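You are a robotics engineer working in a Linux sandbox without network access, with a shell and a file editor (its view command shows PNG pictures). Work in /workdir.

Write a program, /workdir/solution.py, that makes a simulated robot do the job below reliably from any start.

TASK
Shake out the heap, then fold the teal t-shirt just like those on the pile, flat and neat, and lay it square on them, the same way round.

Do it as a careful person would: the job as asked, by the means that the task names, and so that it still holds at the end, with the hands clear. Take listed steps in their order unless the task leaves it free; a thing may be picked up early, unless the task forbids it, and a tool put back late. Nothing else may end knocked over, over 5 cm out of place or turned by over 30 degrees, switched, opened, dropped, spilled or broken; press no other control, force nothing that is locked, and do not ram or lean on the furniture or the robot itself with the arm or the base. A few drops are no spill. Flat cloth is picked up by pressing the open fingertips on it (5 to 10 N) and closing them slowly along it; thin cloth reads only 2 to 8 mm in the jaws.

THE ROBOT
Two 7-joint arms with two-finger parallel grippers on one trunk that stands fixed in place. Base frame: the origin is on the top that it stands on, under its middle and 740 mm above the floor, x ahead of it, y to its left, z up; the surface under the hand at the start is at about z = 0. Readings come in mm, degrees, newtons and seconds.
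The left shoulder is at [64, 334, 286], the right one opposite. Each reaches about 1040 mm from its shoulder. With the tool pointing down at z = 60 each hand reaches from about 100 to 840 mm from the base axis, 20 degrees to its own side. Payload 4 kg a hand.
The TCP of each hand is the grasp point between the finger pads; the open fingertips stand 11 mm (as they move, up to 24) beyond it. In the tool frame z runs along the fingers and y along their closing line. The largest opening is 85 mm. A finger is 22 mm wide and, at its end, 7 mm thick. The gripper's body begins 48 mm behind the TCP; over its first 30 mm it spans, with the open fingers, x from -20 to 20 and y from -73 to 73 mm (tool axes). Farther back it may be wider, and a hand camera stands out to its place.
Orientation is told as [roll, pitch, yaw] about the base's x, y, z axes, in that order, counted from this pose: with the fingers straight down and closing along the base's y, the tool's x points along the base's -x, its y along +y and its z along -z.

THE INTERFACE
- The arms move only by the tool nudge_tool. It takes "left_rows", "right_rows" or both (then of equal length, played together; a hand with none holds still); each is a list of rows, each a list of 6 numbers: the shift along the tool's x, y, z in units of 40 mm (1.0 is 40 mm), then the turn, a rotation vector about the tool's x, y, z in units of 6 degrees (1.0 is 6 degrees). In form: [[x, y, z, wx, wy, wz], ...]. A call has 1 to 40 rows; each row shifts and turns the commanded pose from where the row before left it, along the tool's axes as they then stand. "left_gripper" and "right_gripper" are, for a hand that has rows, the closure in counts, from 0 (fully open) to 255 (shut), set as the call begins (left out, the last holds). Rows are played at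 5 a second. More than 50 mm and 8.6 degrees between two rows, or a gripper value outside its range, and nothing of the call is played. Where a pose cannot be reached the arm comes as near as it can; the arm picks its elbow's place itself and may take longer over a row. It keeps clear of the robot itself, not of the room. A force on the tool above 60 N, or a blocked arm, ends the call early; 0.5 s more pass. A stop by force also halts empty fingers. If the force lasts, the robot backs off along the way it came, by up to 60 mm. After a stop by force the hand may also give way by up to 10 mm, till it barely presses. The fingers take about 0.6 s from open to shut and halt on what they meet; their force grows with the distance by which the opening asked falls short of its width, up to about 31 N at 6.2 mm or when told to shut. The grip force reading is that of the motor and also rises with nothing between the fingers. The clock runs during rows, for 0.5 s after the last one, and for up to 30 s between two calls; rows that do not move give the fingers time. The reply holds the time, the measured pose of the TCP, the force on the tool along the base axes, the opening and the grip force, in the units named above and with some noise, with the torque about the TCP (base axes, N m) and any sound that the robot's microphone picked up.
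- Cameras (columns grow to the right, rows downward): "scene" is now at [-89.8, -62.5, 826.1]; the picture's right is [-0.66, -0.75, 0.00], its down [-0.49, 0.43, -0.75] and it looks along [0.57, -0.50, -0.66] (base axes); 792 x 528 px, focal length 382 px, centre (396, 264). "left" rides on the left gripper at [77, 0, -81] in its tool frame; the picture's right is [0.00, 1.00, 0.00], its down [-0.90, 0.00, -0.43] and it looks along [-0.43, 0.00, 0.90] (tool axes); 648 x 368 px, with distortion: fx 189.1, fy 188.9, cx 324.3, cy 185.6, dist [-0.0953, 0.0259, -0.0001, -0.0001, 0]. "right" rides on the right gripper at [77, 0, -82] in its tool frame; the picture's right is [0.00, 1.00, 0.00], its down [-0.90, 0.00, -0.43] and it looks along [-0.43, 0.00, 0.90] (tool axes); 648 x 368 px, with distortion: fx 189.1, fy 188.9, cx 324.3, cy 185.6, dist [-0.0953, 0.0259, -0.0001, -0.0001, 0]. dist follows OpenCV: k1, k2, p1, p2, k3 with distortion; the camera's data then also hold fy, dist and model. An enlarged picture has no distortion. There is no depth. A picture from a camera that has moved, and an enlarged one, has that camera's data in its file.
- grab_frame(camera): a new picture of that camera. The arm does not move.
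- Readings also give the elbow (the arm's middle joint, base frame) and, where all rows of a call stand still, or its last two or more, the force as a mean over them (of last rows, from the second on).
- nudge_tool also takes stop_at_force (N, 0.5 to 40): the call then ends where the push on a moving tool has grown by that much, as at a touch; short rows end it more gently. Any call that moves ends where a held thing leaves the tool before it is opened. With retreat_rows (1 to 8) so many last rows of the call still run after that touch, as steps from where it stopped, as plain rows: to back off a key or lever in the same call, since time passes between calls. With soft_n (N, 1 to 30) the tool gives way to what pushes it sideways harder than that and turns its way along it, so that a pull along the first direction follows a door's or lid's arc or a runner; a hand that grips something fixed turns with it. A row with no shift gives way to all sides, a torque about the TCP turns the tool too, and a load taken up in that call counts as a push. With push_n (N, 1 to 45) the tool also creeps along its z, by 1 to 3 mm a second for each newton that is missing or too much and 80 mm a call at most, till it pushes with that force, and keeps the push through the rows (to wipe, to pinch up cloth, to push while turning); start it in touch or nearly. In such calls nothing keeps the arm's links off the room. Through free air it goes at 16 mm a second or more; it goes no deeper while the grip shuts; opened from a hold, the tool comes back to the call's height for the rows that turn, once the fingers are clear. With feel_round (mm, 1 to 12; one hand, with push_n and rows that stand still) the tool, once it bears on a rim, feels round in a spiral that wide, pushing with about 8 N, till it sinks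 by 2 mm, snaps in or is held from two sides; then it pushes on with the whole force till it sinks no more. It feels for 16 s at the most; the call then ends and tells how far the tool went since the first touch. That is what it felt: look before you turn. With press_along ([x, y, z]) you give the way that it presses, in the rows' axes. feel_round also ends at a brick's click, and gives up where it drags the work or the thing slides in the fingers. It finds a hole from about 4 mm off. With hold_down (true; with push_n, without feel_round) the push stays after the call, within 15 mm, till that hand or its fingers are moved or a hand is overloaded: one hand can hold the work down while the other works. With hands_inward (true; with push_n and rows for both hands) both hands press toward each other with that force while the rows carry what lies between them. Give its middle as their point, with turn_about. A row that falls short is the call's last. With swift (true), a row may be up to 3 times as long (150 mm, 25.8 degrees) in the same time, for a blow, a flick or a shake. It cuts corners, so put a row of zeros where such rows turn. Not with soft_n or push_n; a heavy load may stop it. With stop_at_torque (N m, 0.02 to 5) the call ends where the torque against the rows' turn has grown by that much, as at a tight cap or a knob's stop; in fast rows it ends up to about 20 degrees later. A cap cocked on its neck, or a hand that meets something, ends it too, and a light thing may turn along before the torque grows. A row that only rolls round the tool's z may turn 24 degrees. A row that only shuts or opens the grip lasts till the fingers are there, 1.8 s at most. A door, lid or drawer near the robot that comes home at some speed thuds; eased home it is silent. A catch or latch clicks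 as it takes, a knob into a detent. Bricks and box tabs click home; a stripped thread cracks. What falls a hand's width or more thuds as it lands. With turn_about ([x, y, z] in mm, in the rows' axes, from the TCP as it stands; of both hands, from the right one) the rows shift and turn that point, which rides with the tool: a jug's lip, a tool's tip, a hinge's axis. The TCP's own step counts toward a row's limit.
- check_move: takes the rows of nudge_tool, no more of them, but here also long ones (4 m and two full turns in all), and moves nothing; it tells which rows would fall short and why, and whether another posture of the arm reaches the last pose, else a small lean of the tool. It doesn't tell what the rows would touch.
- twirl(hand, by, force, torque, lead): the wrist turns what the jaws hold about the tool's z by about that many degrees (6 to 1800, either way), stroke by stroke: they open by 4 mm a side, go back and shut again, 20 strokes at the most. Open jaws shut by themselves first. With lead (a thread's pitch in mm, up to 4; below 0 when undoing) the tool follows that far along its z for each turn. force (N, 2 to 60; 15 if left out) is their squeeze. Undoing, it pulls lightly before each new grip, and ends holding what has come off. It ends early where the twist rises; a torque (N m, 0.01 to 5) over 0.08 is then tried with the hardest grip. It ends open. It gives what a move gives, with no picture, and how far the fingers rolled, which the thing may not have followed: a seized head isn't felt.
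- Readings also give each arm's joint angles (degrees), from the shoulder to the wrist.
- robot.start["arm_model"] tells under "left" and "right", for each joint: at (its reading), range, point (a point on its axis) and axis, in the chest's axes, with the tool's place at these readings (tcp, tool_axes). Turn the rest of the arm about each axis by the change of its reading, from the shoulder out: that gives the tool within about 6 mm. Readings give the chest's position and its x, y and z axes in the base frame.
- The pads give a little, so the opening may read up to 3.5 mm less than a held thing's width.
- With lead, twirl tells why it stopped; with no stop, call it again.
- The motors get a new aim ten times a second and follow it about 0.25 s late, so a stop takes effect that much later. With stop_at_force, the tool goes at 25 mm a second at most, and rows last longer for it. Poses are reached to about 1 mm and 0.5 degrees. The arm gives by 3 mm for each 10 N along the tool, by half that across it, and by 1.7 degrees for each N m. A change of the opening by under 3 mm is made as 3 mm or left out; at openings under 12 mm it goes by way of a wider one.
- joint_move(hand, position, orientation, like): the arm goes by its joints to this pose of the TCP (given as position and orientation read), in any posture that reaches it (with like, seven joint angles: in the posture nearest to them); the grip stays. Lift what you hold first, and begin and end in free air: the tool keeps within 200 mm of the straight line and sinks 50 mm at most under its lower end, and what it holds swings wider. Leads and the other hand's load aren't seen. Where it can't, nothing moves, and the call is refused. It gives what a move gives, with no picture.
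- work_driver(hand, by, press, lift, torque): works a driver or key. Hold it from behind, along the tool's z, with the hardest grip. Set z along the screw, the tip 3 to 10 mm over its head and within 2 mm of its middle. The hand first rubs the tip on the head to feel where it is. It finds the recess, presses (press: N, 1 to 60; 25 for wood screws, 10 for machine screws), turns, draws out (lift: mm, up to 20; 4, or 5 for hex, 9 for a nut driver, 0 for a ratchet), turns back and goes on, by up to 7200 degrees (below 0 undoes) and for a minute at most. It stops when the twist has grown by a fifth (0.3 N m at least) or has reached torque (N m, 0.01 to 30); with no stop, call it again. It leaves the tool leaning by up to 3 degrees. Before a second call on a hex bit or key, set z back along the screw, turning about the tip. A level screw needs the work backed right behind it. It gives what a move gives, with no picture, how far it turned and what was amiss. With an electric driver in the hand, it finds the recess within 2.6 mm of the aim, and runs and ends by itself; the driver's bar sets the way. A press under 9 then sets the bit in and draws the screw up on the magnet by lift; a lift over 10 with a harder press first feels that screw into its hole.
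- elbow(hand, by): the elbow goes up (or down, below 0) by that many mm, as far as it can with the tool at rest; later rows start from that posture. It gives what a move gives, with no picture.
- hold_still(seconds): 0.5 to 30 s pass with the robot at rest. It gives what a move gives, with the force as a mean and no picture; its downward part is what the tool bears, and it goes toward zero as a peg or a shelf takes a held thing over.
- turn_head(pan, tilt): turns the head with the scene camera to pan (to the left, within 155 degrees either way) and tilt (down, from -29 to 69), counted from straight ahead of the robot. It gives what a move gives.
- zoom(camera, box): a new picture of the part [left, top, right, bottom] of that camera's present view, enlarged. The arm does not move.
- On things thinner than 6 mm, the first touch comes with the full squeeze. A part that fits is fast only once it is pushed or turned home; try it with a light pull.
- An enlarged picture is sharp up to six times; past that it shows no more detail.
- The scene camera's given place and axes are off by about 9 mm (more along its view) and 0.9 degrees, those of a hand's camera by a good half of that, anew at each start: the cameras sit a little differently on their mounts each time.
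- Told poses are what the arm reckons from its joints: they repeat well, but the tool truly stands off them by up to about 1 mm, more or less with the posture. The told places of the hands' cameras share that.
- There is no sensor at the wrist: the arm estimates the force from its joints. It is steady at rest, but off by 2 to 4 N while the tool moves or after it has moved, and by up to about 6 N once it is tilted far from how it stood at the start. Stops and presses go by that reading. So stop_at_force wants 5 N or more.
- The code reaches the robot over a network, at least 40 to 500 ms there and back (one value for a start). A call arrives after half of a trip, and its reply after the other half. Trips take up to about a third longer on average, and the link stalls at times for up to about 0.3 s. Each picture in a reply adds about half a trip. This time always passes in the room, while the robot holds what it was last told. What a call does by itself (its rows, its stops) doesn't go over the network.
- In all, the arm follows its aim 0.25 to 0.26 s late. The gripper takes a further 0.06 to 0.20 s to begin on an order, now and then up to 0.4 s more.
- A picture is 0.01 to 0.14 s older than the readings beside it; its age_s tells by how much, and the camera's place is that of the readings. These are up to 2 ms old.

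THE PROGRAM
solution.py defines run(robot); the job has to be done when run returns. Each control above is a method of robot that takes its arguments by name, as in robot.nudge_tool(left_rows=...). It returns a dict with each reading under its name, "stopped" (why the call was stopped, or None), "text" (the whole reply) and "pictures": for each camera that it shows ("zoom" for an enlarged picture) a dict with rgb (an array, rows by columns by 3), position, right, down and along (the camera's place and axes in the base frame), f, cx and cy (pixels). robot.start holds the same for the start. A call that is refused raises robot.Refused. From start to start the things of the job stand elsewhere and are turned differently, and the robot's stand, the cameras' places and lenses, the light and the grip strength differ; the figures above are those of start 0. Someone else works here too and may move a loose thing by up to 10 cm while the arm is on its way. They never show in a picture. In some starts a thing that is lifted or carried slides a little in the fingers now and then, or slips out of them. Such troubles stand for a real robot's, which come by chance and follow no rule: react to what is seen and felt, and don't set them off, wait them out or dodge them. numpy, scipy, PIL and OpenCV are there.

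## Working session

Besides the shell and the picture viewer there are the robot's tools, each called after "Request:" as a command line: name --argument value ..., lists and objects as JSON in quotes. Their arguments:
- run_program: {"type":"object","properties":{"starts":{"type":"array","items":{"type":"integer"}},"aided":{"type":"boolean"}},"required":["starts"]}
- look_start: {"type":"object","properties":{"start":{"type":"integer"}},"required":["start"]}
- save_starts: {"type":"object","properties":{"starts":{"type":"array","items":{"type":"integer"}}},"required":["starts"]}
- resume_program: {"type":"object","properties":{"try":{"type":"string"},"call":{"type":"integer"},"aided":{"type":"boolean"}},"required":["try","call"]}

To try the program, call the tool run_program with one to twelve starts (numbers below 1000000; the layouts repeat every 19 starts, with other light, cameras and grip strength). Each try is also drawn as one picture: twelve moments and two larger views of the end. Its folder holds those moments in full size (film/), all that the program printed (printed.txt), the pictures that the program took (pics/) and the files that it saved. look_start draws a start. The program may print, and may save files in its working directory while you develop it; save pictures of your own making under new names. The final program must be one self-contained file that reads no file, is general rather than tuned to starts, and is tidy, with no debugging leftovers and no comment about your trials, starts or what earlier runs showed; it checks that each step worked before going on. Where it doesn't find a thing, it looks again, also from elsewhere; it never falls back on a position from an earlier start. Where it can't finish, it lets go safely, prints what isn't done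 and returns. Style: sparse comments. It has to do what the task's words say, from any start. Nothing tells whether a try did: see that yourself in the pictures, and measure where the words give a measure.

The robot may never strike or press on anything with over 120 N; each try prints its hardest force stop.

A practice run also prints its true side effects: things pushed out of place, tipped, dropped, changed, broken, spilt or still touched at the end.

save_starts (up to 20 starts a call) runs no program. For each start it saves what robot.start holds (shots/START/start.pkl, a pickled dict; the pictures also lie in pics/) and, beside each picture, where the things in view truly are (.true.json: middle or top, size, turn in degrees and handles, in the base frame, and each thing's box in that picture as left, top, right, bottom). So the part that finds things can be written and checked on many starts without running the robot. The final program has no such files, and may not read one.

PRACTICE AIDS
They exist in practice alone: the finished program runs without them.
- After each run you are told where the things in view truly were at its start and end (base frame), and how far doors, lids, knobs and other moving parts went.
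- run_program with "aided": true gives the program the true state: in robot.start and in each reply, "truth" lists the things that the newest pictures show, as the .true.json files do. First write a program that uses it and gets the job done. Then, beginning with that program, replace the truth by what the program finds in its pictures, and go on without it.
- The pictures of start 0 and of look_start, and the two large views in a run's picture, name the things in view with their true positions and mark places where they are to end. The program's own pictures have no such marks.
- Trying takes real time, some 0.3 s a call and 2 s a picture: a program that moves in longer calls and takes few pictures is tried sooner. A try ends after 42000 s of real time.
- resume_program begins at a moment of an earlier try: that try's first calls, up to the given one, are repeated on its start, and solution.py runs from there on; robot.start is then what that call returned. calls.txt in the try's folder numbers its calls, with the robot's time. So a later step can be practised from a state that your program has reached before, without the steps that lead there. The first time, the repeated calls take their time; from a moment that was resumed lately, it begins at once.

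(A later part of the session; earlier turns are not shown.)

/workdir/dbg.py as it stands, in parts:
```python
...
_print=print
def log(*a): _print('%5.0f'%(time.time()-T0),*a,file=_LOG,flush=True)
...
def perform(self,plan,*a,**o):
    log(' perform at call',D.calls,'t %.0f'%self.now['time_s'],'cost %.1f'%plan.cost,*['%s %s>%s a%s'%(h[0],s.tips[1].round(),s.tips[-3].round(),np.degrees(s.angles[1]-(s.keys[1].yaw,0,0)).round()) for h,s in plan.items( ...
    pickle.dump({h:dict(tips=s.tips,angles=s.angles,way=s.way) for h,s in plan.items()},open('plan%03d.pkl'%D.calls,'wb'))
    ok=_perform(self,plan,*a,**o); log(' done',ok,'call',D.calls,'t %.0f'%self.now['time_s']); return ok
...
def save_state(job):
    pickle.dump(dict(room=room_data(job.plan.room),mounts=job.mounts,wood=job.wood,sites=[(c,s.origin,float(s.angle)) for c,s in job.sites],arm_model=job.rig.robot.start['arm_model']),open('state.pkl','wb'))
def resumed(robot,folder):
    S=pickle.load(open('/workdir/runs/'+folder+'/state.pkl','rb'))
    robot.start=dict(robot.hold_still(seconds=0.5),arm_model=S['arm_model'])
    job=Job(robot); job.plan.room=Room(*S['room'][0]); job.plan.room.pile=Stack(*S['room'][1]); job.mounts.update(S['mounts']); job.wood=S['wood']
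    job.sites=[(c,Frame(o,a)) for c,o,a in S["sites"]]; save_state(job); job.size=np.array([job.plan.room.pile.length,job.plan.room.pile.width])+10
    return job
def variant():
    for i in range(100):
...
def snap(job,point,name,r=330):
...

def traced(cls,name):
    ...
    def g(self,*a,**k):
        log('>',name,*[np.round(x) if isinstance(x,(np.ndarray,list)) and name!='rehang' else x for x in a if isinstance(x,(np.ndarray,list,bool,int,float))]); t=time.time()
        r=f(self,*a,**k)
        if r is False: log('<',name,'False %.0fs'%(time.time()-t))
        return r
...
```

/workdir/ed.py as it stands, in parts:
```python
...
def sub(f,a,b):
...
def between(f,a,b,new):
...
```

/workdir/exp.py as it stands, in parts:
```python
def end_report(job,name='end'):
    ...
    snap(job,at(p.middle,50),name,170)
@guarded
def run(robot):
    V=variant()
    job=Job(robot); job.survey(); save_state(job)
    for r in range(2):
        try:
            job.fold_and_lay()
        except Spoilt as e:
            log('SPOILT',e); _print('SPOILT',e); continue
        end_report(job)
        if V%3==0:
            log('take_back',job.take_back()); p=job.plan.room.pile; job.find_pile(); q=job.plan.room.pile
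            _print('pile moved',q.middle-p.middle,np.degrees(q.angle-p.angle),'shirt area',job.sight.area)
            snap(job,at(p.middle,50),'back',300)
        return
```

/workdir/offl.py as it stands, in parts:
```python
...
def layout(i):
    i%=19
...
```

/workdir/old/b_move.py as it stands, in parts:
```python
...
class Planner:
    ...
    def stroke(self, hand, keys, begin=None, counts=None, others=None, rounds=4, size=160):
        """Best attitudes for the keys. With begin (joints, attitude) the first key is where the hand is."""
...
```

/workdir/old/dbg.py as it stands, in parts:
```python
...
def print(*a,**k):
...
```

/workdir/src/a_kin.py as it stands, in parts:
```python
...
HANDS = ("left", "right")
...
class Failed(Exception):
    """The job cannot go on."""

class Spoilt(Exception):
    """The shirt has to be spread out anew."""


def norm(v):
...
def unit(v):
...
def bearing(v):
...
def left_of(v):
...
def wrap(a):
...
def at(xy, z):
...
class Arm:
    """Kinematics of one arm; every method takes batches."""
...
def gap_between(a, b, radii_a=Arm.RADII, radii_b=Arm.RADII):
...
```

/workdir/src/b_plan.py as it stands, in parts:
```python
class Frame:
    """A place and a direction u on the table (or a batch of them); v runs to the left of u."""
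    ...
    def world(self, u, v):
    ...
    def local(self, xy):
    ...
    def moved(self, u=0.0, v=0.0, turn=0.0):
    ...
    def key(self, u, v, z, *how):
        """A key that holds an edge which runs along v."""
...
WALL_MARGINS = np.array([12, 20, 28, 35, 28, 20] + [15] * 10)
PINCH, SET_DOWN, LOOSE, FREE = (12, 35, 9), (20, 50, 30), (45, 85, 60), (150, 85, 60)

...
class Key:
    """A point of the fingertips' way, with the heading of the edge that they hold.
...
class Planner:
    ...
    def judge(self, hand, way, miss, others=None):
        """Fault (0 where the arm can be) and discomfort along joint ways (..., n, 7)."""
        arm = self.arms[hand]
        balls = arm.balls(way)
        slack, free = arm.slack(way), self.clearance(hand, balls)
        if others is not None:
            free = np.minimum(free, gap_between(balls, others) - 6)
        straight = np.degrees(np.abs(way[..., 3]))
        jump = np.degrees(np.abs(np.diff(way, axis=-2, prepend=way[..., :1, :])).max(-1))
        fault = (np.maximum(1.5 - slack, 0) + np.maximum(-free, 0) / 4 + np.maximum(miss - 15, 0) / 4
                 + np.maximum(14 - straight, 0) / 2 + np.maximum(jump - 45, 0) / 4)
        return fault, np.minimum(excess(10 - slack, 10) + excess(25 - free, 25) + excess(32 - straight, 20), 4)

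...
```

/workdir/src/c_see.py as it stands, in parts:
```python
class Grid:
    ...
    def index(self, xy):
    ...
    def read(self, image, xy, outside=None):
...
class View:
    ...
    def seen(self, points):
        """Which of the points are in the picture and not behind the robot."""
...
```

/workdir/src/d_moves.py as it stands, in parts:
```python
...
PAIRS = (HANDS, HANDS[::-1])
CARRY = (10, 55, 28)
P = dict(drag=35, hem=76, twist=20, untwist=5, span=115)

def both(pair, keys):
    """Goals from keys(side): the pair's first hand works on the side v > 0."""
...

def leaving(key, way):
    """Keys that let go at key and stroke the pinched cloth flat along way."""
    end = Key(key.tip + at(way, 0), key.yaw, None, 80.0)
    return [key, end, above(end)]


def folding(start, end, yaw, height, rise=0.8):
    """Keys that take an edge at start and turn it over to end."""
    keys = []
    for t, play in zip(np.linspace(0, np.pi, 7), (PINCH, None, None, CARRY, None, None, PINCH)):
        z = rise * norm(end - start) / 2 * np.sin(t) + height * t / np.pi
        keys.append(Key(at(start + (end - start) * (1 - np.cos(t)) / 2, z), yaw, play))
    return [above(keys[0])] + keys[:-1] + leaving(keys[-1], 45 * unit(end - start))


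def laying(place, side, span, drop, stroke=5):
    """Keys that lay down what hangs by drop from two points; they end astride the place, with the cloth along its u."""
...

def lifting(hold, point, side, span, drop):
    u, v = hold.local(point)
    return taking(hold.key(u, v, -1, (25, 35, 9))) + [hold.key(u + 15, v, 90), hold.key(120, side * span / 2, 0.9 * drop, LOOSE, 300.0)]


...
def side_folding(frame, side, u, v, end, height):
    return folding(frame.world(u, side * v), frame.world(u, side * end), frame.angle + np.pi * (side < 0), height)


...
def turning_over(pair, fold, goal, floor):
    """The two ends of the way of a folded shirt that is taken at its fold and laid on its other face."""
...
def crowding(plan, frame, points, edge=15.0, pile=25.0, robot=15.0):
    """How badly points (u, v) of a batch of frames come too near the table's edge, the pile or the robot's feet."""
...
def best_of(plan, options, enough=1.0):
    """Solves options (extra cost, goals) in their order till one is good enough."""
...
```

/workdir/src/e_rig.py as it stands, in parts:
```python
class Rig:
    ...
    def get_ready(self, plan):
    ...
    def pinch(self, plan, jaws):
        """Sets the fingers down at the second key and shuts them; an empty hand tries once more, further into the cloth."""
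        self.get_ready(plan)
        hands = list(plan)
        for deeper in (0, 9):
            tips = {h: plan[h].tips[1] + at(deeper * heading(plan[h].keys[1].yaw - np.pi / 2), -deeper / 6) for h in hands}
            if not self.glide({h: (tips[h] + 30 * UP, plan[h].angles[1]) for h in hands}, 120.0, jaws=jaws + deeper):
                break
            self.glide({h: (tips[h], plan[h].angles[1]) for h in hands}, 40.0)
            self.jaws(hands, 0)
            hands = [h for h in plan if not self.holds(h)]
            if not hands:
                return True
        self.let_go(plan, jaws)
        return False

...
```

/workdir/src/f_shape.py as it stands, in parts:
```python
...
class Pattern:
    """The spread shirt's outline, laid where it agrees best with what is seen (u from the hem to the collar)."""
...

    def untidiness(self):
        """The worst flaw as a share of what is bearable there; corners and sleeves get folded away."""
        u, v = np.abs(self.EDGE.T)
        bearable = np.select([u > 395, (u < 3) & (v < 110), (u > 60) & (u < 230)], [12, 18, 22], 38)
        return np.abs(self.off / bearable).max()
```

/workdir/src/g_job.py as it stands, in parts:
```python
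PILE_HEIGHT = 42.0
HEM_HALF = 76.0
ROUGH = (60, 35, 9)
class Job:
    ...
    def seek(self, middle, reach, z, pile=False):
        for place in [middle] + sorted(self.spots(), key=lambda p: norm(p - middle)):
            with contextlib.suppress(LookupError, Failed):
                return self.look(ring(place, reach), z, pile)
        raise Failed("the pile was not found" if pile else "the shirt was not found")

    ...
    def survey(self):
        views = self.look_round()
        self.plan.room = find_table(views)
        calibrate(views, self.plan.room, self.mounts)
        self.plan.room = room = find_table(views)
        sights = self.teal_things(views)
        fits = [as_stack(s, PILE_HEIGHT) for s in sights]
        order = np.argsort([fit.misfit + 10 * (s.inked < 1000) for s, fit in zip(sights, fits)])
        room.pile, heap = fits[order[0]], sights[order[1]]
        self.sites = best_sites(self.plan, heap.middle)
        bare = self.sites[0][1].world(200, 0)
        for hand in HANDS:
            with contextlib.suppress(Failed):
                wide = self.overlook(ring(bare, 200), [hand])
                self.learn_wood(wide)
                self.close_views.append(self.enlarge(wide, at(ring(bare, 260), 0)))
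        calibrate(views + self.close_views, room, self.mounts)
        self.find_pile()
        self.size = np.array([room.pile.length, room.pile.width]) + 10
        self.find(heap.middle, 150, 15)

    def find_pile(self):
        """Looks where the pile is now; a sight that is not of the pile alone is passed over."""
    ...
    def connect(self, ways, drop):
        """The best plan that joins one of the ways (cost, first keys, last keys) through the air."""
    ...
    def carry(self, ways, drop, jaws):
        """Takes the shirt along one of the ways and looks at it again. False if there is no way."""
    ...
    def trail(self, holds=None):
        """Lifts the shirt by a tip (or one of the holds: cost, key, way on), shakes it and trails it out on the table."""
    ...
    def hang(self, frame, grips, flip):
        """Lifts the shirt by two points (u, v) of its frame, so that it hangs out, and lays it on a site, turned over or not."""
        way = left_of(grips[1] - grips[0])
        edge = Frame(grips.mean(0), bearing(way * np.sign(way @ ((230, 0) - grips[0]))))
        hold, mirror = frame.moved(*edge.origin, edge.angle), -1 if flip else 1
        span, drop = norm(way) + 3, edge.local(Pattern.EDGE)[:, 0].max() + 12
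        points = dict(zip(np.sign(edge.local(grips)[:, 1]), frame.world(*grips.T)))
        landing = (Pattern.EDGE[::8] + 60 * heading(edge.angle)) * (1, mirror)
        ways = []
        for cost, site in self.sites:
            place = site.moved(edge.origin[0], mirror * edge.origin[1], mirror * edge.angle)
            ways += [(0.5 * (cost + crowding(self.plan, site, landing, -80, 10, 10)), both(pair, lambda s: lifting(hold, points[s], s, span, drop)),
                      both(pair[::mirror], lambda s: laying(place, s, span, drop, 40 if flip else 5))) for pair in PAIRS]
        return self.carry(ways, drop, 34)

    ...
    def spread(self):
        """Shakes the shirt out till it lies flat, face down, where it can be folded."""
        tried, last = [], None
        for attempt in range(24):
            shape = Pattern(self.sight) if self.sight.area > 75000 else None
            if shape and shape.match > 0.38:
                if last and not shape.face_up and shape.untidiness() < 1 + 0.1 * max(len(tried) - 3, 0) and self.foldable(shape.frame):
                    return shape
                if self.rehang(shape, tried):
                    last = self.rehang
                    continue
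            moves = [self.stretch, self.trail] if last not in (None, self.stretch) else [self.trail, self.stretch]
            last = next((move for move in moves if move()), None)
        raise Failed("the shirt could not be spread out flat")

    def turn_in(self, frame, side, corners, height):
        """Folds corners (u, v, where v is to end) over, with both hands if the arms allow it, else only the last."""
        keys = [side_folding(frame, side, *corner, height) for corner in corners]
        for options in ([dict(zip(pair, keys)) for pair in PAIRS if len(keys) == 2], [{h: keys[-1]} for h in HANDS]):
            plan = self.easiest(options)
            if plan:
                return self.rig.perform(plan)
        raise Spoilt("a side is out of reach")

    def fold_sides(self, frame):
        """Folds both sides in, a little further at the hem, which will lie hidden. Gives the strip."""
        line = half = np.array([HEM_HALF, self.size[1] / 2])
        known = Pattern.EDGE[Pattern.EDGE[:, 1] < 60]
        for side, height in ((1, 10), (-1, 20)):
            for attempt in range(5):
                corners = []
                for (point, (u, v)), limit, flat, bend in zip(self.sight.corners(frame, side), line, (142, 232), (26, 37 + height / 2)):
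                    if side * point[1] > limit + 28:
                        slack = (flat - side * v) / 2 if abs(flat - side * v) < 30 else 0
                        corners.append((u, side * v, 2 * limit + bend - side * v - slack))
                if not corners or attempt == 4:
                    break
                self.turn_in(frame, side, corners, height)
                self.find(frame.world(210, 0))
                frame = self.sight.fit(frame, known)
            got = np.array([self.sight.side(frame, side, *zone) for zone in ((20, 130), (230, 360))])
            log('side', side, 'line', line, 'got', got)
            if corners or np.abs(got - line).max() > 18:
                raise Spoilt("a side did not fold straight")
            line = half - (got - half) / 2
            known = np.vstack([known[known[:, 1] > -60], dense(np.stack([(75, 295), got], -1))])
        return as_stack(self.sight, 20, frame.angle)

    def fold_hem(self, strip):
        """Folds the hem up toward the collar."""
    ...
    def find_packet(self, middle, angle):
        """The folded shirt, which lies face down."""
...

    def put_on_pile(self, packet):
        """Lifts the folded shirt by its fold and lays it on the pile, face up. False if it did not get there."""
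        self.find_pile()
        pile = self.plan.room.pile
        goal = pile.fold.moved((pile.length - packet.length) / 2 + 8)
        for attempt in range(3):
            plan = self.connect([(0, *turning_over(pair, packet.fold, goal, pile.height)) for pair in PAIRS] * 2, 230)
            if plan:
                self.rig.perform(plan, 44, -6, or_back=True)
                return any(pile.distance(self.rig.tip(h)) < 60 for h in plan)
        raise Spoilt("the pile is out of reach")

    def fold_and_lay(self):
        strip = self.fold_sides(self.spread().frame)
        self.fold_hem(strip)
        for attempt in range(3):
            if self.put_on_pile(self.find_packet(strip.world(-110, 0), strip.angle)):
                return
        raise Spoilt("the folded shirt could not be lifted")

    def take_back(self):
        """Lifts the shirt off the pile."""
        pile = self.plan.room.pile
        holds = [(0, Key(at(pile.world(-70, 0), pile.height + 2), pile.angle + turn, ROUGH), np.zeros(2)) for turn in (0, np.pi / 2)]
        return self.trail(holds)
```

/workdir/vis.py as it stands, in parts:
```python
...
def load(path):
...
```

```bash
cd /workdir && cat t_sites.py && cat > /tmp/p.py <<'E'
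from offl import *
for d in sorted(glob.glob('runs/038_*')):
    n=int(d.split('start')[1]); S=pickle.load(open(d+'/state.pkl','rb')); P=layout(n); out=[]
    for c,o,a in S['sites']:
        site=Frame(o,a); r=[]
        for s in (1,-1):
            grips=np.array([(14,142*s),(318,230*s)],float)
            way = left_of(grips[1] - grips[0]); edge = Frame(grips.mean(0), bearing(way * np.sign(way @ ((230, 0) - grips[0]))))
            span, drop = norm(way) + 3, edge.local(Pattern.EDGE)[:, 0].max() + 12
            place=site.moved(*edge.origin,edge.angle)
            b=best_of(P,[(0,both(p,lambda k:laying(place,k,span,drop))) for p in PAIRS])
            t=best_of(P,[(0,both(p,lambda k:lifting(place,place.world(0,k*span/2),k,span,drop))) for p in PAIRS])
            r.append('%s/%s'%('%.1f'%b.cost if b.fault==0 else 'X','%.1f'%t.cost if t.fault==0 else 'X'))
        out.append('c%.1f %s@%.0f %s'%(c,site.world(210,0).round(),np.degrees(wrap(a)),' '.join(r)))
    print(n,n%19,' | '.join(out),drop)
E
python3 - <<'E'
import sys; sys.path.insert(0,'/workdir'); exec(open('/tmp/p.py').read())
E
```

```text
from offl import *
import sys
from multiprocessing import Pool
heaps=pickle.load(open('piles.pkl','rb'))[1]
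def one(i):
    Pl=layout(i); t=time.time(); pile=Pl.room.pile
    try: S=best_sites(Pl,np.array(heaps[i][:2],float))
    except Failed: S=[]
    out=[]
    for c,f in S[:3]:
        ok=''
        side=lambda k:(lambda site,s: laying(site.moved(165,k*185,-k*np.radians(73)),s,315,400))
        for n,keys in (('h',hem_laying),('l',side(1)),('r',side(-1))):
            b=best_of(Pl,sorted([(0,both(p,lambda s: keys(f,s))) for p in PAIRS],key=lambda o:float(Pl.strain(o[1]))))
            ok+=n if b.fault==0 else '-'
        out.append((round(float(c),1),*f.world(210,0).round().astype(int).tolist(),int(np.degrees(f.angle)),ok))
    return i,S,'%d pile %s %.0f | n%d %s  %.0fs'%(i,pile.middle.round(),np.degrees(pile.angle),len(S),out,time.time()-t)
if __name__=='__main__':
    with Pool(2) as p: R=p.map(one,range(19),1)
    for r in R: print(r[2])
    pickle.dump({i:[(c,f.origin,float(f.angle)) for c,f in S] for i,S,_ in R},open('sites.pkl','wb'))
171 0 c4.4 [ 528. -361.]@11 X/0.2 0.5/X | c5.0 [ 617. -323.]@34 X/0.1 X/X | c5.1 [ 526. -365.]@-163 X/X X/0.3 | c6.6 [ 572. -342.]@-140 X/X X/0.2 | c7.4 [ 422. -361.]@-178 X/X X/0.8 472.56298867514465
173 2 c1.3 [331. -36.]@-12 0.4/0.0 0.2/0.0 | c2.7 [ 316. -112.]@-38 0.4/0.1 0.2/0.1 | c2.9 [335. -97.]@114 0.2/0.1 0.9/0.0 | c3.0 [316. -84.]@42 0.2/0.1 0.3/0.2 | c4.9 [342. -54.]@175 0.6/0.1 0.5/0.1 472.56298867514465
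176 5 c5.5 [-391.  -82.]@177 0.5/0.5 X/0.3 | c5.5 [-408. -109.]@166 0.5/0.6 X/0.4 | c6.9 [-431. -100.]@143 0.5/1.0 X/0.0 | c7.9 [-473.  -88.]@120 0.9/X 1.1/0.1 472.56298867514465
179 8 c7.3 [-436.  -95.]@140 0.5/1.2 0.9/1.0 | c8.5 [-503.  -83.]@171 0.6/0.8 X/0.6 472.56298867514465
180 9 c6.7 [352. 342.]@-1 0.3/X X/0.4 | c7.8 [ 346. -411.]@-10 X/0.5 0.7/X | c8.4 [ 357. -388.]@179 X/X X/0.2 | c8.9 [348. 446.]@8 1.5/X X/0.6 | c9.4 [355. 378.]@-179 1.1/0.2 X/X 472.56298867514465
182 11 c3.6 [ 408. -314.]@8 X/0.2 0.2/X | c6.5 [ 473. -322.]@-156 X/X X/0.3 | c8.7 [ 380. -379.]@-176 X/X X/1.8 | c9.0 [ 447. -354.]@63 1.0/0.5 1.9/X | c9.4 [ 339. -417.]@-13 X/0.5 0.9/X 472.56298867514465
183 12 c7.0 [345. 315.]@-7 0.3/X X/0.4 | c10.2 [315. 240.]@38 0.6/0.2 1.1/0.1 472.56298867514465
184 13 c2.7 [ 539. -318.]@21 X/0.2 0.6/X | c5.6 [ 503. -359.]@-2 X/0.4 0.3/X | c5.7 [ 645. -261.]@33 X/0.1 0.7/X | c5.7 [ 567. -366.]@45 X/0.1 X/X | c5.9 [ 533. -352.]@-152 X/X X/0.3 472.56298867514465
186 15 c1.5 [315. -68.]@-17 0.3/0.0 0.2/0.0 | c3.2 [ 325. -107.]@112 0.2/0.1 0.8/0.0 | c3.4 [327. -75.]@-102 0.9/0.0 0.2/0.2 | c3.6 [ 307. -116.]@-42 1.9/0.1 0.2/0.2 | c4.9 [332. -50.]@-175 0.4/0.2 0.3/0.0 472.56298867514465
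187 16 c4.7 [-420. -113.]@164 0.5/0.8 X/0.6 | c6.1 [-431.  -84.]@140 0.5/0.7 1.0/0.0 | c6.4 [-361. -136.]@-172 0.6/1.2 X/0.2 | c7.0 [-476.  -67.]@-171 0.9/0.4 1.3/0.3 | c8.0 [-505.  -75.]@171 0.5/0.8 X/0.4 472.56298867514465
188 17 c4.7 [-418. -115.]@164 0.5/0.9 X/0.1 | c6.7 [-433.  -93.]@139 0.5/0.9 1.1/0.0 | c7.7 [-507.  -82.]@171 0.6/1.0 X/0.4 | c8.1 [292. -20.]@179 0.2/0.2 1.6/0.1 472.56298867514465
189 18 c3.4 [ 327. -168.]@-20 0.6/0.0 0.4/0.5 | c5.2 [ 315. -216.]@-44 X/0.1 0.2/0.1 | c5.6 [ 323. -202.]@96 0.2/0.2 1.0/0.6 | c7.2 [ 340. -189.]@-101 1.0/0.0 1.0/0.9 | c7.3 [ 323. -229.]@26 1.4/0.8 0.2/0.4 472.56298867514465
```

```bash
cd /workdir && python3 - <<'E'
from ed import *
g='g_job.py'; d='d_moves.py'; b='b_plan.py'; e='e_rig.py'
sub('a_kin.py','class Spoilt(','''class Lost(Failed):
    """What was looked for is nowhere to be seen."""


class Spoilt(''')
# margins
sub(b,'''            free = np.minimum(free, gap_between(balls, others) - 6)
''','''            gap = gap_between(balls, others, SHY_RADII, SHY_RADII)
            free = np.minimum(free, gap - np.where(np.arange(gap.shape[-1]) == 0, 13, 6))
''')
sub(b,'PINCH, SET_DOWN,','SHY_RADII = Arm.RADII + np.float32([16, 12, 6] + [0] * 13)\nPINCH, SET_DOWN,')
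sub(e,'''        self.get_ready(plan)
        hands = list(plan)
''','''        try:
            self.get_ready(plan)
        except Failed:
            return False
        hands = list(plan)
''')
# lifting
sub(d,'def lifting(hold, point, side, span, drop):','def lifting(hold, point, side, span, drop, reach):')
sub(d,'hold.key(120, side * span / 2, 0.9 * drop','hold.key(reach, side * span / 2, 0.9 * drop')
between(g,'        ways = []\n        for cost, site in self.sites:','        return self.carry(ways, drop, 34)','''        starts = [min((both(pair, lambda s: lifting(hold, points[s], s, span, drop, reach)) for reach in (120, 0.62 * drop)), key=self.plan.strain) for pair in PAIRS]
        ways = []
        for cost, site in self.sites:
            place = site.moved(edge.origin[0], mirror * edge.origin[1], mirror * edge.angle)
            ways += [(0.5 * (cost + crowding(self.plan, site, landing, -80, 10, 10)), start,
                      both(pair[::mirror], lambda s: laying(place, s, span, drop, 40 if flip else 5))) for pair, start in zip(PAIRS, starts)]
''')
sub('f_shape.py','def untidiness(self):','def untidiness(self, patience=0):')
sub('f_shape.py','[12, 18, 22], 38)','[12, 18, 22], 38 + 3 * patience) + 0.7 * patience')
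sub(g,'shape.untidiness() < 1 + 0.1 * max(len(tried) - 3, 0)','shape.untidiness(max(len(tried) - 3, 0)) < 1')
sub(g,'raise Failed("the pile was not found" if','raise Lost("the pile was not found" if')
sub(g,'HEM_HALF = 76.0','HEM_HALF = 73.0')
sub(g,'np.array([room.pile.length, room.pile.width]) + 10','np.array([room.pile.length - 7, room.pile.width + 8])')
# side folds
sub(d,'def leaving(key, way):','def leaving(key, way, rise=0.0):')
sub(d,'at(way, 0), key.yaw, None, 80.0)','at(way, rise), key.yaw, None, 80.0)')
sub(d,'def folding(start, end, yaw, height, rise=0.8):','def folding(start, end, yaw, height, stroke=(45, 0)):')
sub(d,'z = rise * norm(end - start) / 2 * np.sin(t)','z = 0.4 * norm(end - start) * np.sin(t)')
sub(d,'leaving(keys[-1], 45 * unit(end - start))','leaving(keys[-1], stroke[0] * unit(end - start), stroke[1])')
sub(d,'frame.angle + np.pi * (side < 0), height)','frame.angle + np.pi * (side < 0), height, P["stroke"])')
sub(d,'span=115)','span=115, stroke=(45, 0), bend=(26, 37), first=-1, hook=lambda *a: 0)')
sub(g,'[{h: keys[-1]} for h in HANDS]','[{h: keys[P["first"]]} for h in HANDS]')
sub(g,'(26, 37 + height / 2)','np.add(P["bend"], (0, 5))')
between(g,"            log('side', side","            known = np.vstack","""            log('side', side, 'line', line, 'got', got, 'moves', attempt, P['stroke'], P['first'])
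            P['hook'](side)
            if corners or (np.abs(got - line - (3, 0)) > (21, 14)).any():
                raise Spoilt("a side did not fold straight")
            line = half - (got - half - (3, 0)) / 2 - (0, 2)
""")
between(g,'    def put_on_pile(self','','''    def put_on_pile(self, packet):
        """Lifts the folded shirt by its fold and lays it on the pile, face up. True if all went as planned."""
        self.find_pile()
        pile = self.plan.room.pile
        goal = pile.fold.moved((pile.length - packet.length) / 2 + 8)
        for attempt in range(3):
            plan = self.connect([(0, *turning_over(pair, packet.fold, goal, pile.height)) for pair in PAIRS] * 2, 230)
            if plan:
                return self.rig.perform(plan, 44, -6, or_back=True)
        raise Spoilt("the pile is out of reach")

    def fold_and_lay(self):
        strip = self.fold_sides(self.spread().frame)
        self.fold_hem(strip)
        for attempt in range(3):
            if self.put_on_pile(self.find_packet(strip.world(-110, 0), strip.angle)):
                return
        raise Spoilt("the folded shirt could not be lifted")

    def take_back(self):
        """Lifts the shirt off the pile and trails it out on the table."""
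        pile = self.plan.room.pile
        for u in (-50, -110, -170):
            point = at(pile.world(u, 0), pile.height + 4)
            with contextlib.suppress(Lost):
                if self.trail([(0, Key(point, pile.angle + turn, ROUGH), np.zeros(2)) for turn in (0, np.pi / 2)]):
                    return self.find_pile()
        raise Lost("the shirt could not be taken up again")
''')
s=open('dbg.py').read()
s=s.replace("and name!='rehang' else x for x in a if isinstance(x,(np.ndarray,list,bool,int,float))]","else x for x in a if name!='trail' and isinstance(x,(np.ndarray,list,bool,int,float))]")
s=s.replace("job.size=np.array([job.plan.room.pile.length,job.plan.room.pile.width])+10","job.size=np.array([job.plan.room.pile.length-7,job.plan.room.pile.width+8])")
open('dbg.py','w').write(s)
s=open('exp.py').read()
s=s[:s.index('@guarded')]+'''@guarded
def run(robot):
    V=variant()
    job=Job(robot); job.survey(); save_state(job)
    kinds=[((45,0),(26,37)),((45,14),(4,22)),((20,0),(4,22))]
    left=[2]
    def hook(side):
        if left[0]>0:
            left[0]-=1; raise Spoilt('again')
    P['hook']=hook; P['first']=-(V//3%2)
    for r in range(5):
        P['stroke'],P['bend']=kinds[(V+r)%3]
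        try:
            job.fold_and_lay()
        except Spoilt as e:
            log('SPOILT',e); continue
        end_report(job)
        if V%2==0:
            p=job.plan.room.pile; job.take_back(); q=job.plan.room.pile
            _print('pile moved',q.middle-p.middle,np.degrees(q.angle-p.angle).round(1),'shirt area',job.sight.area)
            snap(job,at(p.middle,50),'back',300)
        return
'''
open('exp.py','w').write(s)
E
./mk.sh; timeout 500 python3 t_pol.py 2>&1 | tail -32; timeout 500 python3 t_put.py | cut -c1-150 | tail -20
```

```text
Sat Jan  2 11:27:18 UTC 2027
 try edge 1 flip True
   perform cost 0.4 r [ 282. -249.   -1.]>[ 369. -344.    8.] l [ 543. -122.   -1.]>[ 127. -180.    8.]
  0.608058608058608 6.9963896863476425 True True [(1, np.True_)] 1.293832778930664
0 6
 try edge 1 flip True
 try edge 3 flip True
   perform cost 0.4 l [ 528. -108.   -1.]>[ 656. -202.    8.] r [ 422. -356.   -1.]>[ 719. -468.    8.]
  0.663003663003663 8.764949404320472 True True [('shoulders', np.True_)] 5.593530893325806
5 9
 try edge -1 flip False
 try edge 3 flip False
   perform cost 1.1 r [-320.  -76.   -1.]>[-477.  118.    8.] l [-475.  145.   -1.]>[-647.  -96.    8.]
  0.684981684981685 7.6916703896797 False True [('shoulders', np.False_)] 12.57115626335144
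7 6
 try edge -1 flip False
   perform cost 1.5 r [ 362. -403.   -1.]>[ 359. -346.    8.] l [ 564. -172.   -1.]>[ 669. -328.    8.]
  0.5934065934065934 8.272259277324297 False True [(-1, np.False_)] 3.866276979446411
2 9
 try edge -1 flip False
   perform cost 0.3 l [ 115. -148.   -1.]>[ 143. -154.    8.] r [ 395. -290.   -1.]>[ 445. -251.    8.]
  0.8644688644688645 1.6376594423891273 False True [(-1, np.False_)] 1.2089018821716309
2 5
   perform cost 0.6 l [  90. -172.    0.]>[  30. -155.   12.] r [483.  57.   0.]>[ 456. -312.   12.]
   perform cost 0.2 l [483.  57.   0.]>[ 328. -282.   15.]
True True 1.7372825145721436
14 6
 try edge 2 flip False
   perform cost 0.5 r [-370. -221.   -1.]>[-294. -305.    8.] l [-381.   59.   -1.]>[-217.  -32.    8.]
  0.5384615384615384 11.187362092163104 False True [('hem', np.False_)] 1.1271519660949707
3 9
strip 430.08777310467565 164.83282647530314 4.386913286962789 6.170401682987247 sides [np.float64(73.27266772113192), np.float64(73.36248340373045)] end 346.1755462093513
   perform cost 0.5 l [141.  43.   0.]>[462. -49.  22.] r [113. -55.   0.]>[ 434. -148.   22.]
0 ['0.5 [[14, 31, 30, 35, 35, 19], [19, 6, 10, 39, 40, 25]]', '1.3 [[13, -10, -21, 30, 31, 15], [14, 44, 46, 32, 34, 22]]'] 4s
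1 ['0.4 [[1, 13, 14, 19, 21, 6], [26, 17, 17, 48, 47, 32]]'] 1s
2 ['0.2 [[3, 21, 22, 23, 21, 8], [8, 2, 4, 31, 29, 15]]', '0.3 [[5, 7, 15, 25, 26, 13], [3, 6, 14, 24, 24, 9]]'] 1s
3 ['0.3 [[1, 15, 18, 22, 21, 7], [11, 16, 18, 31, 32, 19]]', '0.6 [[2, 9, 41, 23, 21, 7], [5, 7, 10, 25, 26, 8]]'] 1s
4 ['0.2 [[7, 5, 5, 29, 28, 13], [3, 20, 24, 25, 24, 7]]', '0.3 [[7, 28, 21, 27, 27, 11], [7, -12, 6, 29, 27, 11]]'] 1s
5 ['1.9 [[34, 22, 30, 48, 54, 42], [-13, 14, 7, 6, 7, -11]]', 'NONE'] 11s
6 ['0.4 [[-2, 15, 13, 19, 19, 3], [33, 26, 26, 54, 54, 42]]', '0.4 [[2, 37, 17, 22, 20, 9], [35, 10, 18, 56, 54, 42]]'] 1s
7 ['0.3 [[-4, 23, 15, 15, 17, 0], [16, -4, 5, 35, 36, 19]]', '0.4 [[-3, 7, 12, 20, 17, -1], [16, 6, 3, 36, 36, 22]]'] 1s
8 ['NONE', '1.7 [[21, -13, 4, 38, 42, 29], [5, 38, 33, 24, 24, 7]]'] 11s
9 ['0.3 [[6, -2, 4, 23, 27, 10], [4, 40, 22, 23, 26, 6]]', '1.9 [[12, 48, 30, 32, 32, 13], [12, -20, -3, 29, 29, 21]]'] 6s
10 ['2.2 [[-18, 35, -3, -3, -2, -18], [35, 15, 28, 54, 57, 44]]', '1.6 [[-17, 23, 18, 2, -1, -14], [35, 39, 23, 55, 57, 43]]'] 12s
11 ['0.4 [[4, 31, 31, 26, 22, 8], [27, 10, 15, 48, 48, 33]]', '0.4 [[3, 22, 25, 24, 20, 6], [28, 35, 16, 44, 46, 33]]'] 2s
12 ['0.3 [[3, 9, 3, 22, 23, 9], [8, 27, 30, 30, 25, 12]]', 'NONE'] 8s
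13 ['0.4 [[11, 40, 21, 29, 30, 12], [22, 22, 22, 43, 43, 28]]', '0.5 [[15, 24, 27, 34, 34, 15], [28, 16, 23, 47, 46, 29]]'] 1s
14 ['1.4 [[34, 26, 27, 53, 53, 41], [-14, 22, 5, 7, 3, -14]]', '1.7 [[29, 19, 26, 47, 46, 34], [-9, 31, 17, 13, 9, -8]]'] 7s
15 ['0.2 [[7, 14, 9, 26, 28, 11], [3, 7, 7, 21, 23, 8]]', '1.0 [[11, 3, -10, 31, 30, 15], [15, 24, 29, 33, 34, 18]]'] 2s
16 ['1.5 [[35, 25, 31, 52, 54, 49], [-14, 10, 10, 8, 2, -12]]', '1.5 [[31, 21, 27, 51, 51, 45], [-14, 1, 10, 10, 3, -14]]'] 8s
17 ['1.7 [[30, 28, 47, 50, 51, 38], [-13, 33, -14, 5, 7, -10]]', 'NONE'] 11s
18 ['0.3 [[0, 9, 17, 19, 20, 5], [12, 2, -2, 30, 33, 17]]', '0.5 [[10, 21, 12, 30, 31, 16], [-5, -2, 39, 15, 15, -3]]'] 2s
```

Request:
run_program --starts '[190,191,193,194,195,196,197,198,199,200,202,204]' --aided true

```text
start 190: the program ran to its end; ended at 1798 s after 658 calls; force stops 0; side effects: none; picture: runs/039_start190/film.png
truly, at the start (base frame, mm): teal t-shirt middle [622.0, -431.0, 32.0], its own corners (two of the hem, then the upper outer ends) [[693.0, -396.0, 1.0], [629.0, -431.0, 1.0], [540.0, -356.0, 1.0], [701.0, -481.0, 1.0]], the middle of its top edge [535.0, -439.0, 5.0], 20% lying open; folded teal t-shirt middle [420.0, 12.0, 31.0], turned 159.0 degrees; folded teal t-shirt middle [419.0, 2.0, 10.0], turned 157.0 degrees
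truly, at the end (base frame, mm): teal t-shirt middle [426.0, 40.0, 60.0], its own corners (two of the hem, then the upper outer ends) [[437.0, -52.0, 48.0], [367.0, -18.0, 70.0], [441.0, 28.0, 62.0], [405.0, 48.0, 58.0]], the middle of its top edge [404.0, -70.0, 46.0], 25% lying open; folded teal t-shirt middle [420.0, 12.0, 31.0], turned 159.0 degrees; folded teal t-shirt middle [419.0, 2.0, 10.0], turned 157.0 degrees
END 47 [[-110, 83], [-109, -89], [87, -70], [98, 61]] hem [[54, 39, 48], [47, -39, 70], [82, 14, 46]] gap 81 top 87.0

start 191: the program ran to its end; ended at 4184 s after 1457 calls; force stops 0; side effects: none; picture: runs/039_start191/film.png
truly, at the start (base frame, mm): teal t-shirt middle [365.0, -442.0, 32.0], its own corners (two of the hem, then the upper outer ends) [[415.0, -381.0, 1.0], [371.0, -439.0, 1.0], [259.0, -408.0, 1.0], [457.0, -455.0, 1.0]], the middle of its top edge [289.0, -486.0, 5.0], 20% lying open; folded teal t-shirt middle [207.0, -36.0, 31.0], turned 134.0 degrees; folded teal t-shirt middle [201.0, -44.0, 10.0], turned 131.0 degrees
truly, at the end (base frame, mm): teal t-shirt middle [-307.0, 257.0, 15.0], its own corners (two of the hem, then the upper outer ends) [[-214.0, 322.0, 17.0], [-233.0, 307.0, 22.0], [-334.0, 246.0, 19.0], [-284.0, 208.0, 22.0]], the middle of its top edge [-208.0, 303.0, 2.0], 26% lying open; folded teal t-shirt middle [207.0, -36.0, 31.0], turned 134.0 degrees; folded teal t-shirt middle [201.0, -44.0, 10.0], turned 131.0 degrees

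start 193: the program ran to its end; ended at 694 s after 248 calls; force stops 0; side effects: none; picture: runs/039_start193/film.png
truly, at the start (base frame, mm): teal t-shirt middle [219.0, -258.0, 32.0], its own corners (two of the hem, then the upper outer ends) [[291.0, -223.0, 1.0], [226.0, -258.0, 1.0], [137.0, -183.0, 1.0], [298.0, -308.0, 1.0]], the middle of its top edge [132.0, -266.0, 5.0], 20% lying open
truly, at the end (base frame, mm): teal t-shirt middle [301.0, -82.0, 13.0], its own corners (two of the hem, then the upper outer ends) [[119.0, -222.0, 8.0], [113.0, -91.0, 2.0], [268.0, -32.0, 9.0], [301.0, -167.0, 8.0]], the middle of its top edge [459.0, -39.0, 15.0], 40% lying open
END 19 [[-113, 79], [-120, -78], [90, -61], [70, 78]] hem [[58, 7, 53], [54, -28, 68], [66, -16, 44]] gap 39 top 91.0
pile moved [ 0.1 -2.6] -360.1 shirt area 59244.0

start 194: the program ran to its end; ended at 1527 s after 575 calls; force stops 0; side effects: none; picture: runs/039_start194/film.png
truly, at the start (base frame, mm): teal t-shirt middle [133.0, -587.0, 32.0], its own corners (two of the hem, then the upper outer ends) [[211.0, -570.0, 1.0], [140.0, -588.0, 1.0], [72.0, -494.0, 1.0], [197.0, -655.0, 1.0]], the middle of its top edge [47.0, -574.0, 5.0], 21% lying open; folded teal t-shirt middle [392.0, -25.0, 31.0], turned 59.0 degrees; folded teal t-shirt middle [384.0, -28.0, 10.0], turned 56.0 degrees
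truly, at the end (base frame, mm): teal t-shirt middle [412.0, -42.0, 60.0], its own corners (two of the hem, then the upper outer ends) [[288.0, -44.0, 52.0], [415.0, 27.0, 48.0], [343.0, -35.0, 61.0], [398.0, 10.0, 65.0]], the middle of its top edge [315.0, 14.0, 43.0], 26% lying open; folded teal t-shirt middle [392.0, -25.0, 31.0], turned 59.0 degrees; folded teal t-shirt middle [384.0, -28.0, 10.0], turned 56.0 degrees
END 40 [[-123, -79], [95, -69], [81, 83], [-110, 83]] hem [[79, 70, 52], [7, -56, 48], [86, 6, 43]] gap 146 top 89.0

start 195: the program ran to its end; ended at 1640 s after 625 calls; force stops 0; side effects: none; picture: runs/039_start195/film.png
truly, at the start (base frame, mm): teal t-shirt middle [196.0, -38.0, 32.0], its own corners (two of the hem, then the upper outer ends) [[188.0, 41.0, 1.0], [198.0, -31.0, 1.0], [96.0, -88.0, 1.0], [271.0, 18.0, 1.0]], the middle of its top edge [173.0, -122.0, 5.0], 21% lying open
truly, at the end (base frame, mm): teal t-shirt middle [-376.0, -153.0, 23.0], its own corners (two of the hem, then the upper outer ends) [[-307.0, -90.0, 4.0], [-348.0, -144.0, 2.0], [-318.0, -196.0, 13.0], [-387.0, -196.0, 10.0]], the middle of its top edge [-320.0, -242.0, 4.0], 23% lying open; folded teal t-shirt middle [-177.0, 236.0, 31.0], turned 175.0 degrees
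END 39 [[-98, -75], [97, -61], [88, 74], [-97, 82]] hem [[73, 26, 45], [61, -38, 46], [71, -10, 46]] gap 66 top 97.0
pile moved [ 1.7 -2. ] -0.1 shirt area 33552.0

start 196: the program ran to its end; ended at 1881 s after 757 calls; force stops 0; side effects: none; picture: runs/039_start196/film.png
truly, at the start (base frame, mm): teal t-shirt middle [523.0, -577.0, 32.0], its own corners (two of the hem, then the upper outer ends) [[561.0, -508.0, 1.0], [529.0, -573.0, 1.0], [413.0, -563.0, 1.0], [616.0, -573.0, 1.0]], the middle of its top edge [457.0, -634.0, 5.0], 20% lying open; folded teal t-shirt middle [246.0, 3.0, 31.0], turned 124.0 degrees; folded teal t-shirt middle [238.0, -2.0, 10.0], turned 122.0 degrees
truly, at the end (base frame, mm): teal t-shirt middle [474.0, -441.0, 17.0], its own corners (two of the hem, then the upper outer ends) [[519.0, -296.0, 1.0], [501.0, -250.0, 14.0], [420.0, -536.0, 5.0], [421.0, -383.0, 23.0]], the middle of its top edge [392.0, -585.0, 17.0], 29% lying open
END 51 [[-107, -81], [85, -84], [79, 76], [-102, 85]] hem [[51, 31, 50], [67, -10, 45], [89, -12, 43]] gap 44 top 85.0
pile moved [-1.3  0.2] 0.1 shirt area 42800.0

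start 197: the program ran to its end; ended at 1018 s after 376 calls; force stops 0; side effects: none; picture: runs/039_start197/film.png
truly, at the start (base frame, mm): teal t-shirt middle [531.0, -340.0, 32.0], its own corners (two of the hem, then the upper outer ends) [[598.0, -297.0, 1.0], [538.0, -339.0, 1.0], [441.0, -276.0, 1.0], [615.0, -381.0, 1.0]], the middle of its top edge [446.0, -359.0, 5.0], 21% lying open; folded teal t-shirt middle [363.0, 169.0, 31.0], turned 126.0 degrees; folded teal t-shirt middle [354.0, 164.0, 10.0], turned 123.0 degrees
truly, at the end (base frame, mm): teal t-shirt middle [538.0, -137.0, 14.0], its own corners (two of the hem, then the upper outer ends) [[498.0, -350.0, 2.0], [393.0, -294.0, 2.0], [594.0, -58.0, 31.0], [550.0, -199.0, 52.0]], the middle of its top edge [575.0, 5.0, 21.0], 35% lying open; folded teal t-shirt middle [364.0, 169.0, 31.0], turned 126.0 degrees; folded teal t-shirt middle [354.0, 164.0, 10.0], turned 123.0 degrees
END 26 [[-100, -81], [96, -76], [91, 86], [-103, 83]] hem [[49, 6, 52], [59, -24, 52], [92, 12, 43]] gap 32 top 87.0
pile moved [1.9 1.4] 360.1 shirt area 50504.0

start 198: the program ran to its end; ended at 44 s after 21 calls; force stops 0; side effects: none; picture: runs/039_start198/film.png
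truly, at the start (base frame, mm): teal t-shirt middle [308.0, -54.0, 32.0], its own corners (two of the hem, then the upper outer ends) [[270.0, 16.0, 1.0], [307.0, -47.0, 1.0], [236.0, -139.0, 1.0], [355.0, 26.0, 1.0]], the middle of its top edge [320.0, -141.0, 5.0], 20% lying open
truly, at the end (base frame, mm): teal t-shirt middle [308.0, -54.0, 32.0], its own corners (two of the hem, then the upper outer ends) [[270.0, 16.0, 1.0], [307.0, -47.0, 1.0], [236.0, -139.0, 1.0], [355.0, 26.0, 1.0]], the middle of its top edge [320.0, -141.0, 5.0], 20% lying open
ERR ile "solution.py", line 1497, in survey
    self.sites = best_sites(self.plan, heap.middle)
                 ~~~~~~~~~~^^^^^^^^^^^^^^^^^^^^^^^^
  File "solution.py", line 1034, in best_sites
    raise Failed("there is no room to fold the shirt")
<run_path>.Failed: there is no room to fold the shirt

start 199: the program ran to its end; ended at 1527 s after 549 calls; force stops 0; side effects: none; picture: runs/039_start199/film.png
truly, at the start (base frame, mm): teal t-shirt middle [211.0, -502.0, 32.0], its own corners (two of the hem, then the upper outer ends) [[285.0, -530.0, 1.0], [216.0, -507.0, 1.0], [209.0, -391.0, 1.0], [229.0, -594.0, 1.0]], the middle of its top edge [145.0, -445.0, 5.0], 21% lying open; folded teal t-shirt middle [366.0, -37.0, 31.0], turned 60.0 degrees; folded teal t-shirt middle [358.0, -40.0, 10.0], turned 58.0 degrees
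truly, at the end (base frame, mm): teal t-shirt middle [381.0, -49.0, 59.0], its own corners (two of the hem, then the upper outer ends) [[294.0, -9.0, 47.0], [338.0, 30.0, 50.0], [347.0, -73.0, 63.0], [362.0, 10.0, 60.0]], the middle of its top edge [287.0, -5.0, 43.0], 24% lying open; folded teal t-shirt middle [366.0, -37.0, 31.0], turned 60.0 degrees; folded teal t-shirt middle [358.0, -40.0, 10.0], turned 58.0 degrees
END 37 [[-112, -81], [89, -71], [95, 79], [-105, 84]] hem [[76, 12, 47], [58, -44, 50], [84, 12, 43]] gap 59 top 83.0

start 200: the program ran to its end; ended at 1024 s after 380 calls; force stops 0; side effects: none; picture: runs/039_start200/film.png
truly, at the start (base frame, mm): teal t-shirt middle [486.0, -240.0, 32.0], its own corners (two of the hem, then the upper outer ends) [[545.0, -187.0, 1.0], [492.0, -238.0, 1.0], [387.0, -189.0, 1.0], [575.0, -268.0, 1.0]], the middle of its top edge [404.0, -271.0, 5.0], 20% lying open
truly, at the end (base frame, mm): teal t-shirt middle [223.0, 233.0, 59.0], its own corners (two of the hem, then the upper outer ends) [[238.0, 167.0, 63.0], [140.0, 173.0, 47.0], [213.0, 186.0, 72.0], [158.0, 203.0, 63.0]], the middle of its top edge [170.0, 144.0, 43.0], 26% lying open; folded teal t-shirt middle [213.0, 219.0, 31.0], turned 151.0 degrees; folded teal t-shirt middle [215.0, 203.0, 10.0], turned 148.0 degrees
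END 28 [[-105, 92], [-105, -85], [76, -85], [94, 84]] hem [[33, 47, 63], [76, -42, 47], [86, -1, 43]] gap 99 top 84.0

start 202: the program ran to its end; ended at 1563 s after 664 calls; force stops 0; side effects: none; picture: runs/039_start202/film.png
truly, at the start (base frame, mm): teal t-shirt middle [199.0, -473.0, 32.0], its own corners (two of the hem, then the upper outer ends) [[277.0, -489.0, 1.0], [205.0, -478.0, 1.0], [180.0, -364.0, 1.0], [230.0, -561.0, 1.0]], the middle of its top edge [125.0, -427.0, 5.0], 20% lying open; folded teal t-shirt middle [371.0, -113.0, 31.0], turned 68.0 degrees; folded teal t-shirt middle [361.0, -118.0, 10.0], turned 65.0 degrees
truly, at the end (base frame, mm): teal t-shirt middle [388.0, -126.0, 59.0], its own corners (two of the hem, then the upper outer ends) [[311.0, -119.0, 44.0], [353.0, -36.0, 43.0], [325.0, -153.0, 71.0], [386.0, -72.0, 54.0]], the middle of its top edge [280.0, -75.0, 43.0], 26% lying open; folded teal t-shirt middle [371.0, -113.0, 31.0], turned 68.0 degrees; folded teal t-shirt middle [361.0, -118.0, 10.0], turned 65.0 degrees
END 38 [[-103, -71], [105, -55], [94, 83], [-107, 87]] hem [[53, 28, 44], [46, -65, 43], [99, -1, 43]] gap 93 top 86.0

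start 204: the program ran to its end; ended at 879 s after 310 calls; force stops 0; side effects: none; picture: runs/039_start204/film.png
truly, at the start (base frame, mm): teal t-shirt middle [359.0, -60.0, 32.0], its own corners (two of the hem, then the upper outer ends) [[349.0, 19.0, 1.0], [361.0, -53.0, 1.0], [261.0, -113.0, 1.0], [432.0, -1.0, 1.0]], the middle of its top edge [338.0, -144.0, 5.0], 21% lying open
truly, at the end (base frame, mm): teal t-shirt middle [-178.0, 205.0, 59.0], its own corners (two of the hem, then the upper outer ends) [[-121.0, 131.0, 44.0], [-195.0, 142.0, 48.0], [-128.0, 161.0, 70.0], [-204.0, 145.0, 54.0]], the middle of its top edge [-154.0, 96.0, 43.0], 26% lying open; folded teal t-shirt middle [-181.0, 188.0, 31.0], turned -172.0 degrees
END 20 [[-103, 86], [-108, -77], [96, -81], [97, 78]] hem [[65, 51, 44], [44, -20, 48], [95, 14, 43]] gap 75 top 83.0
```

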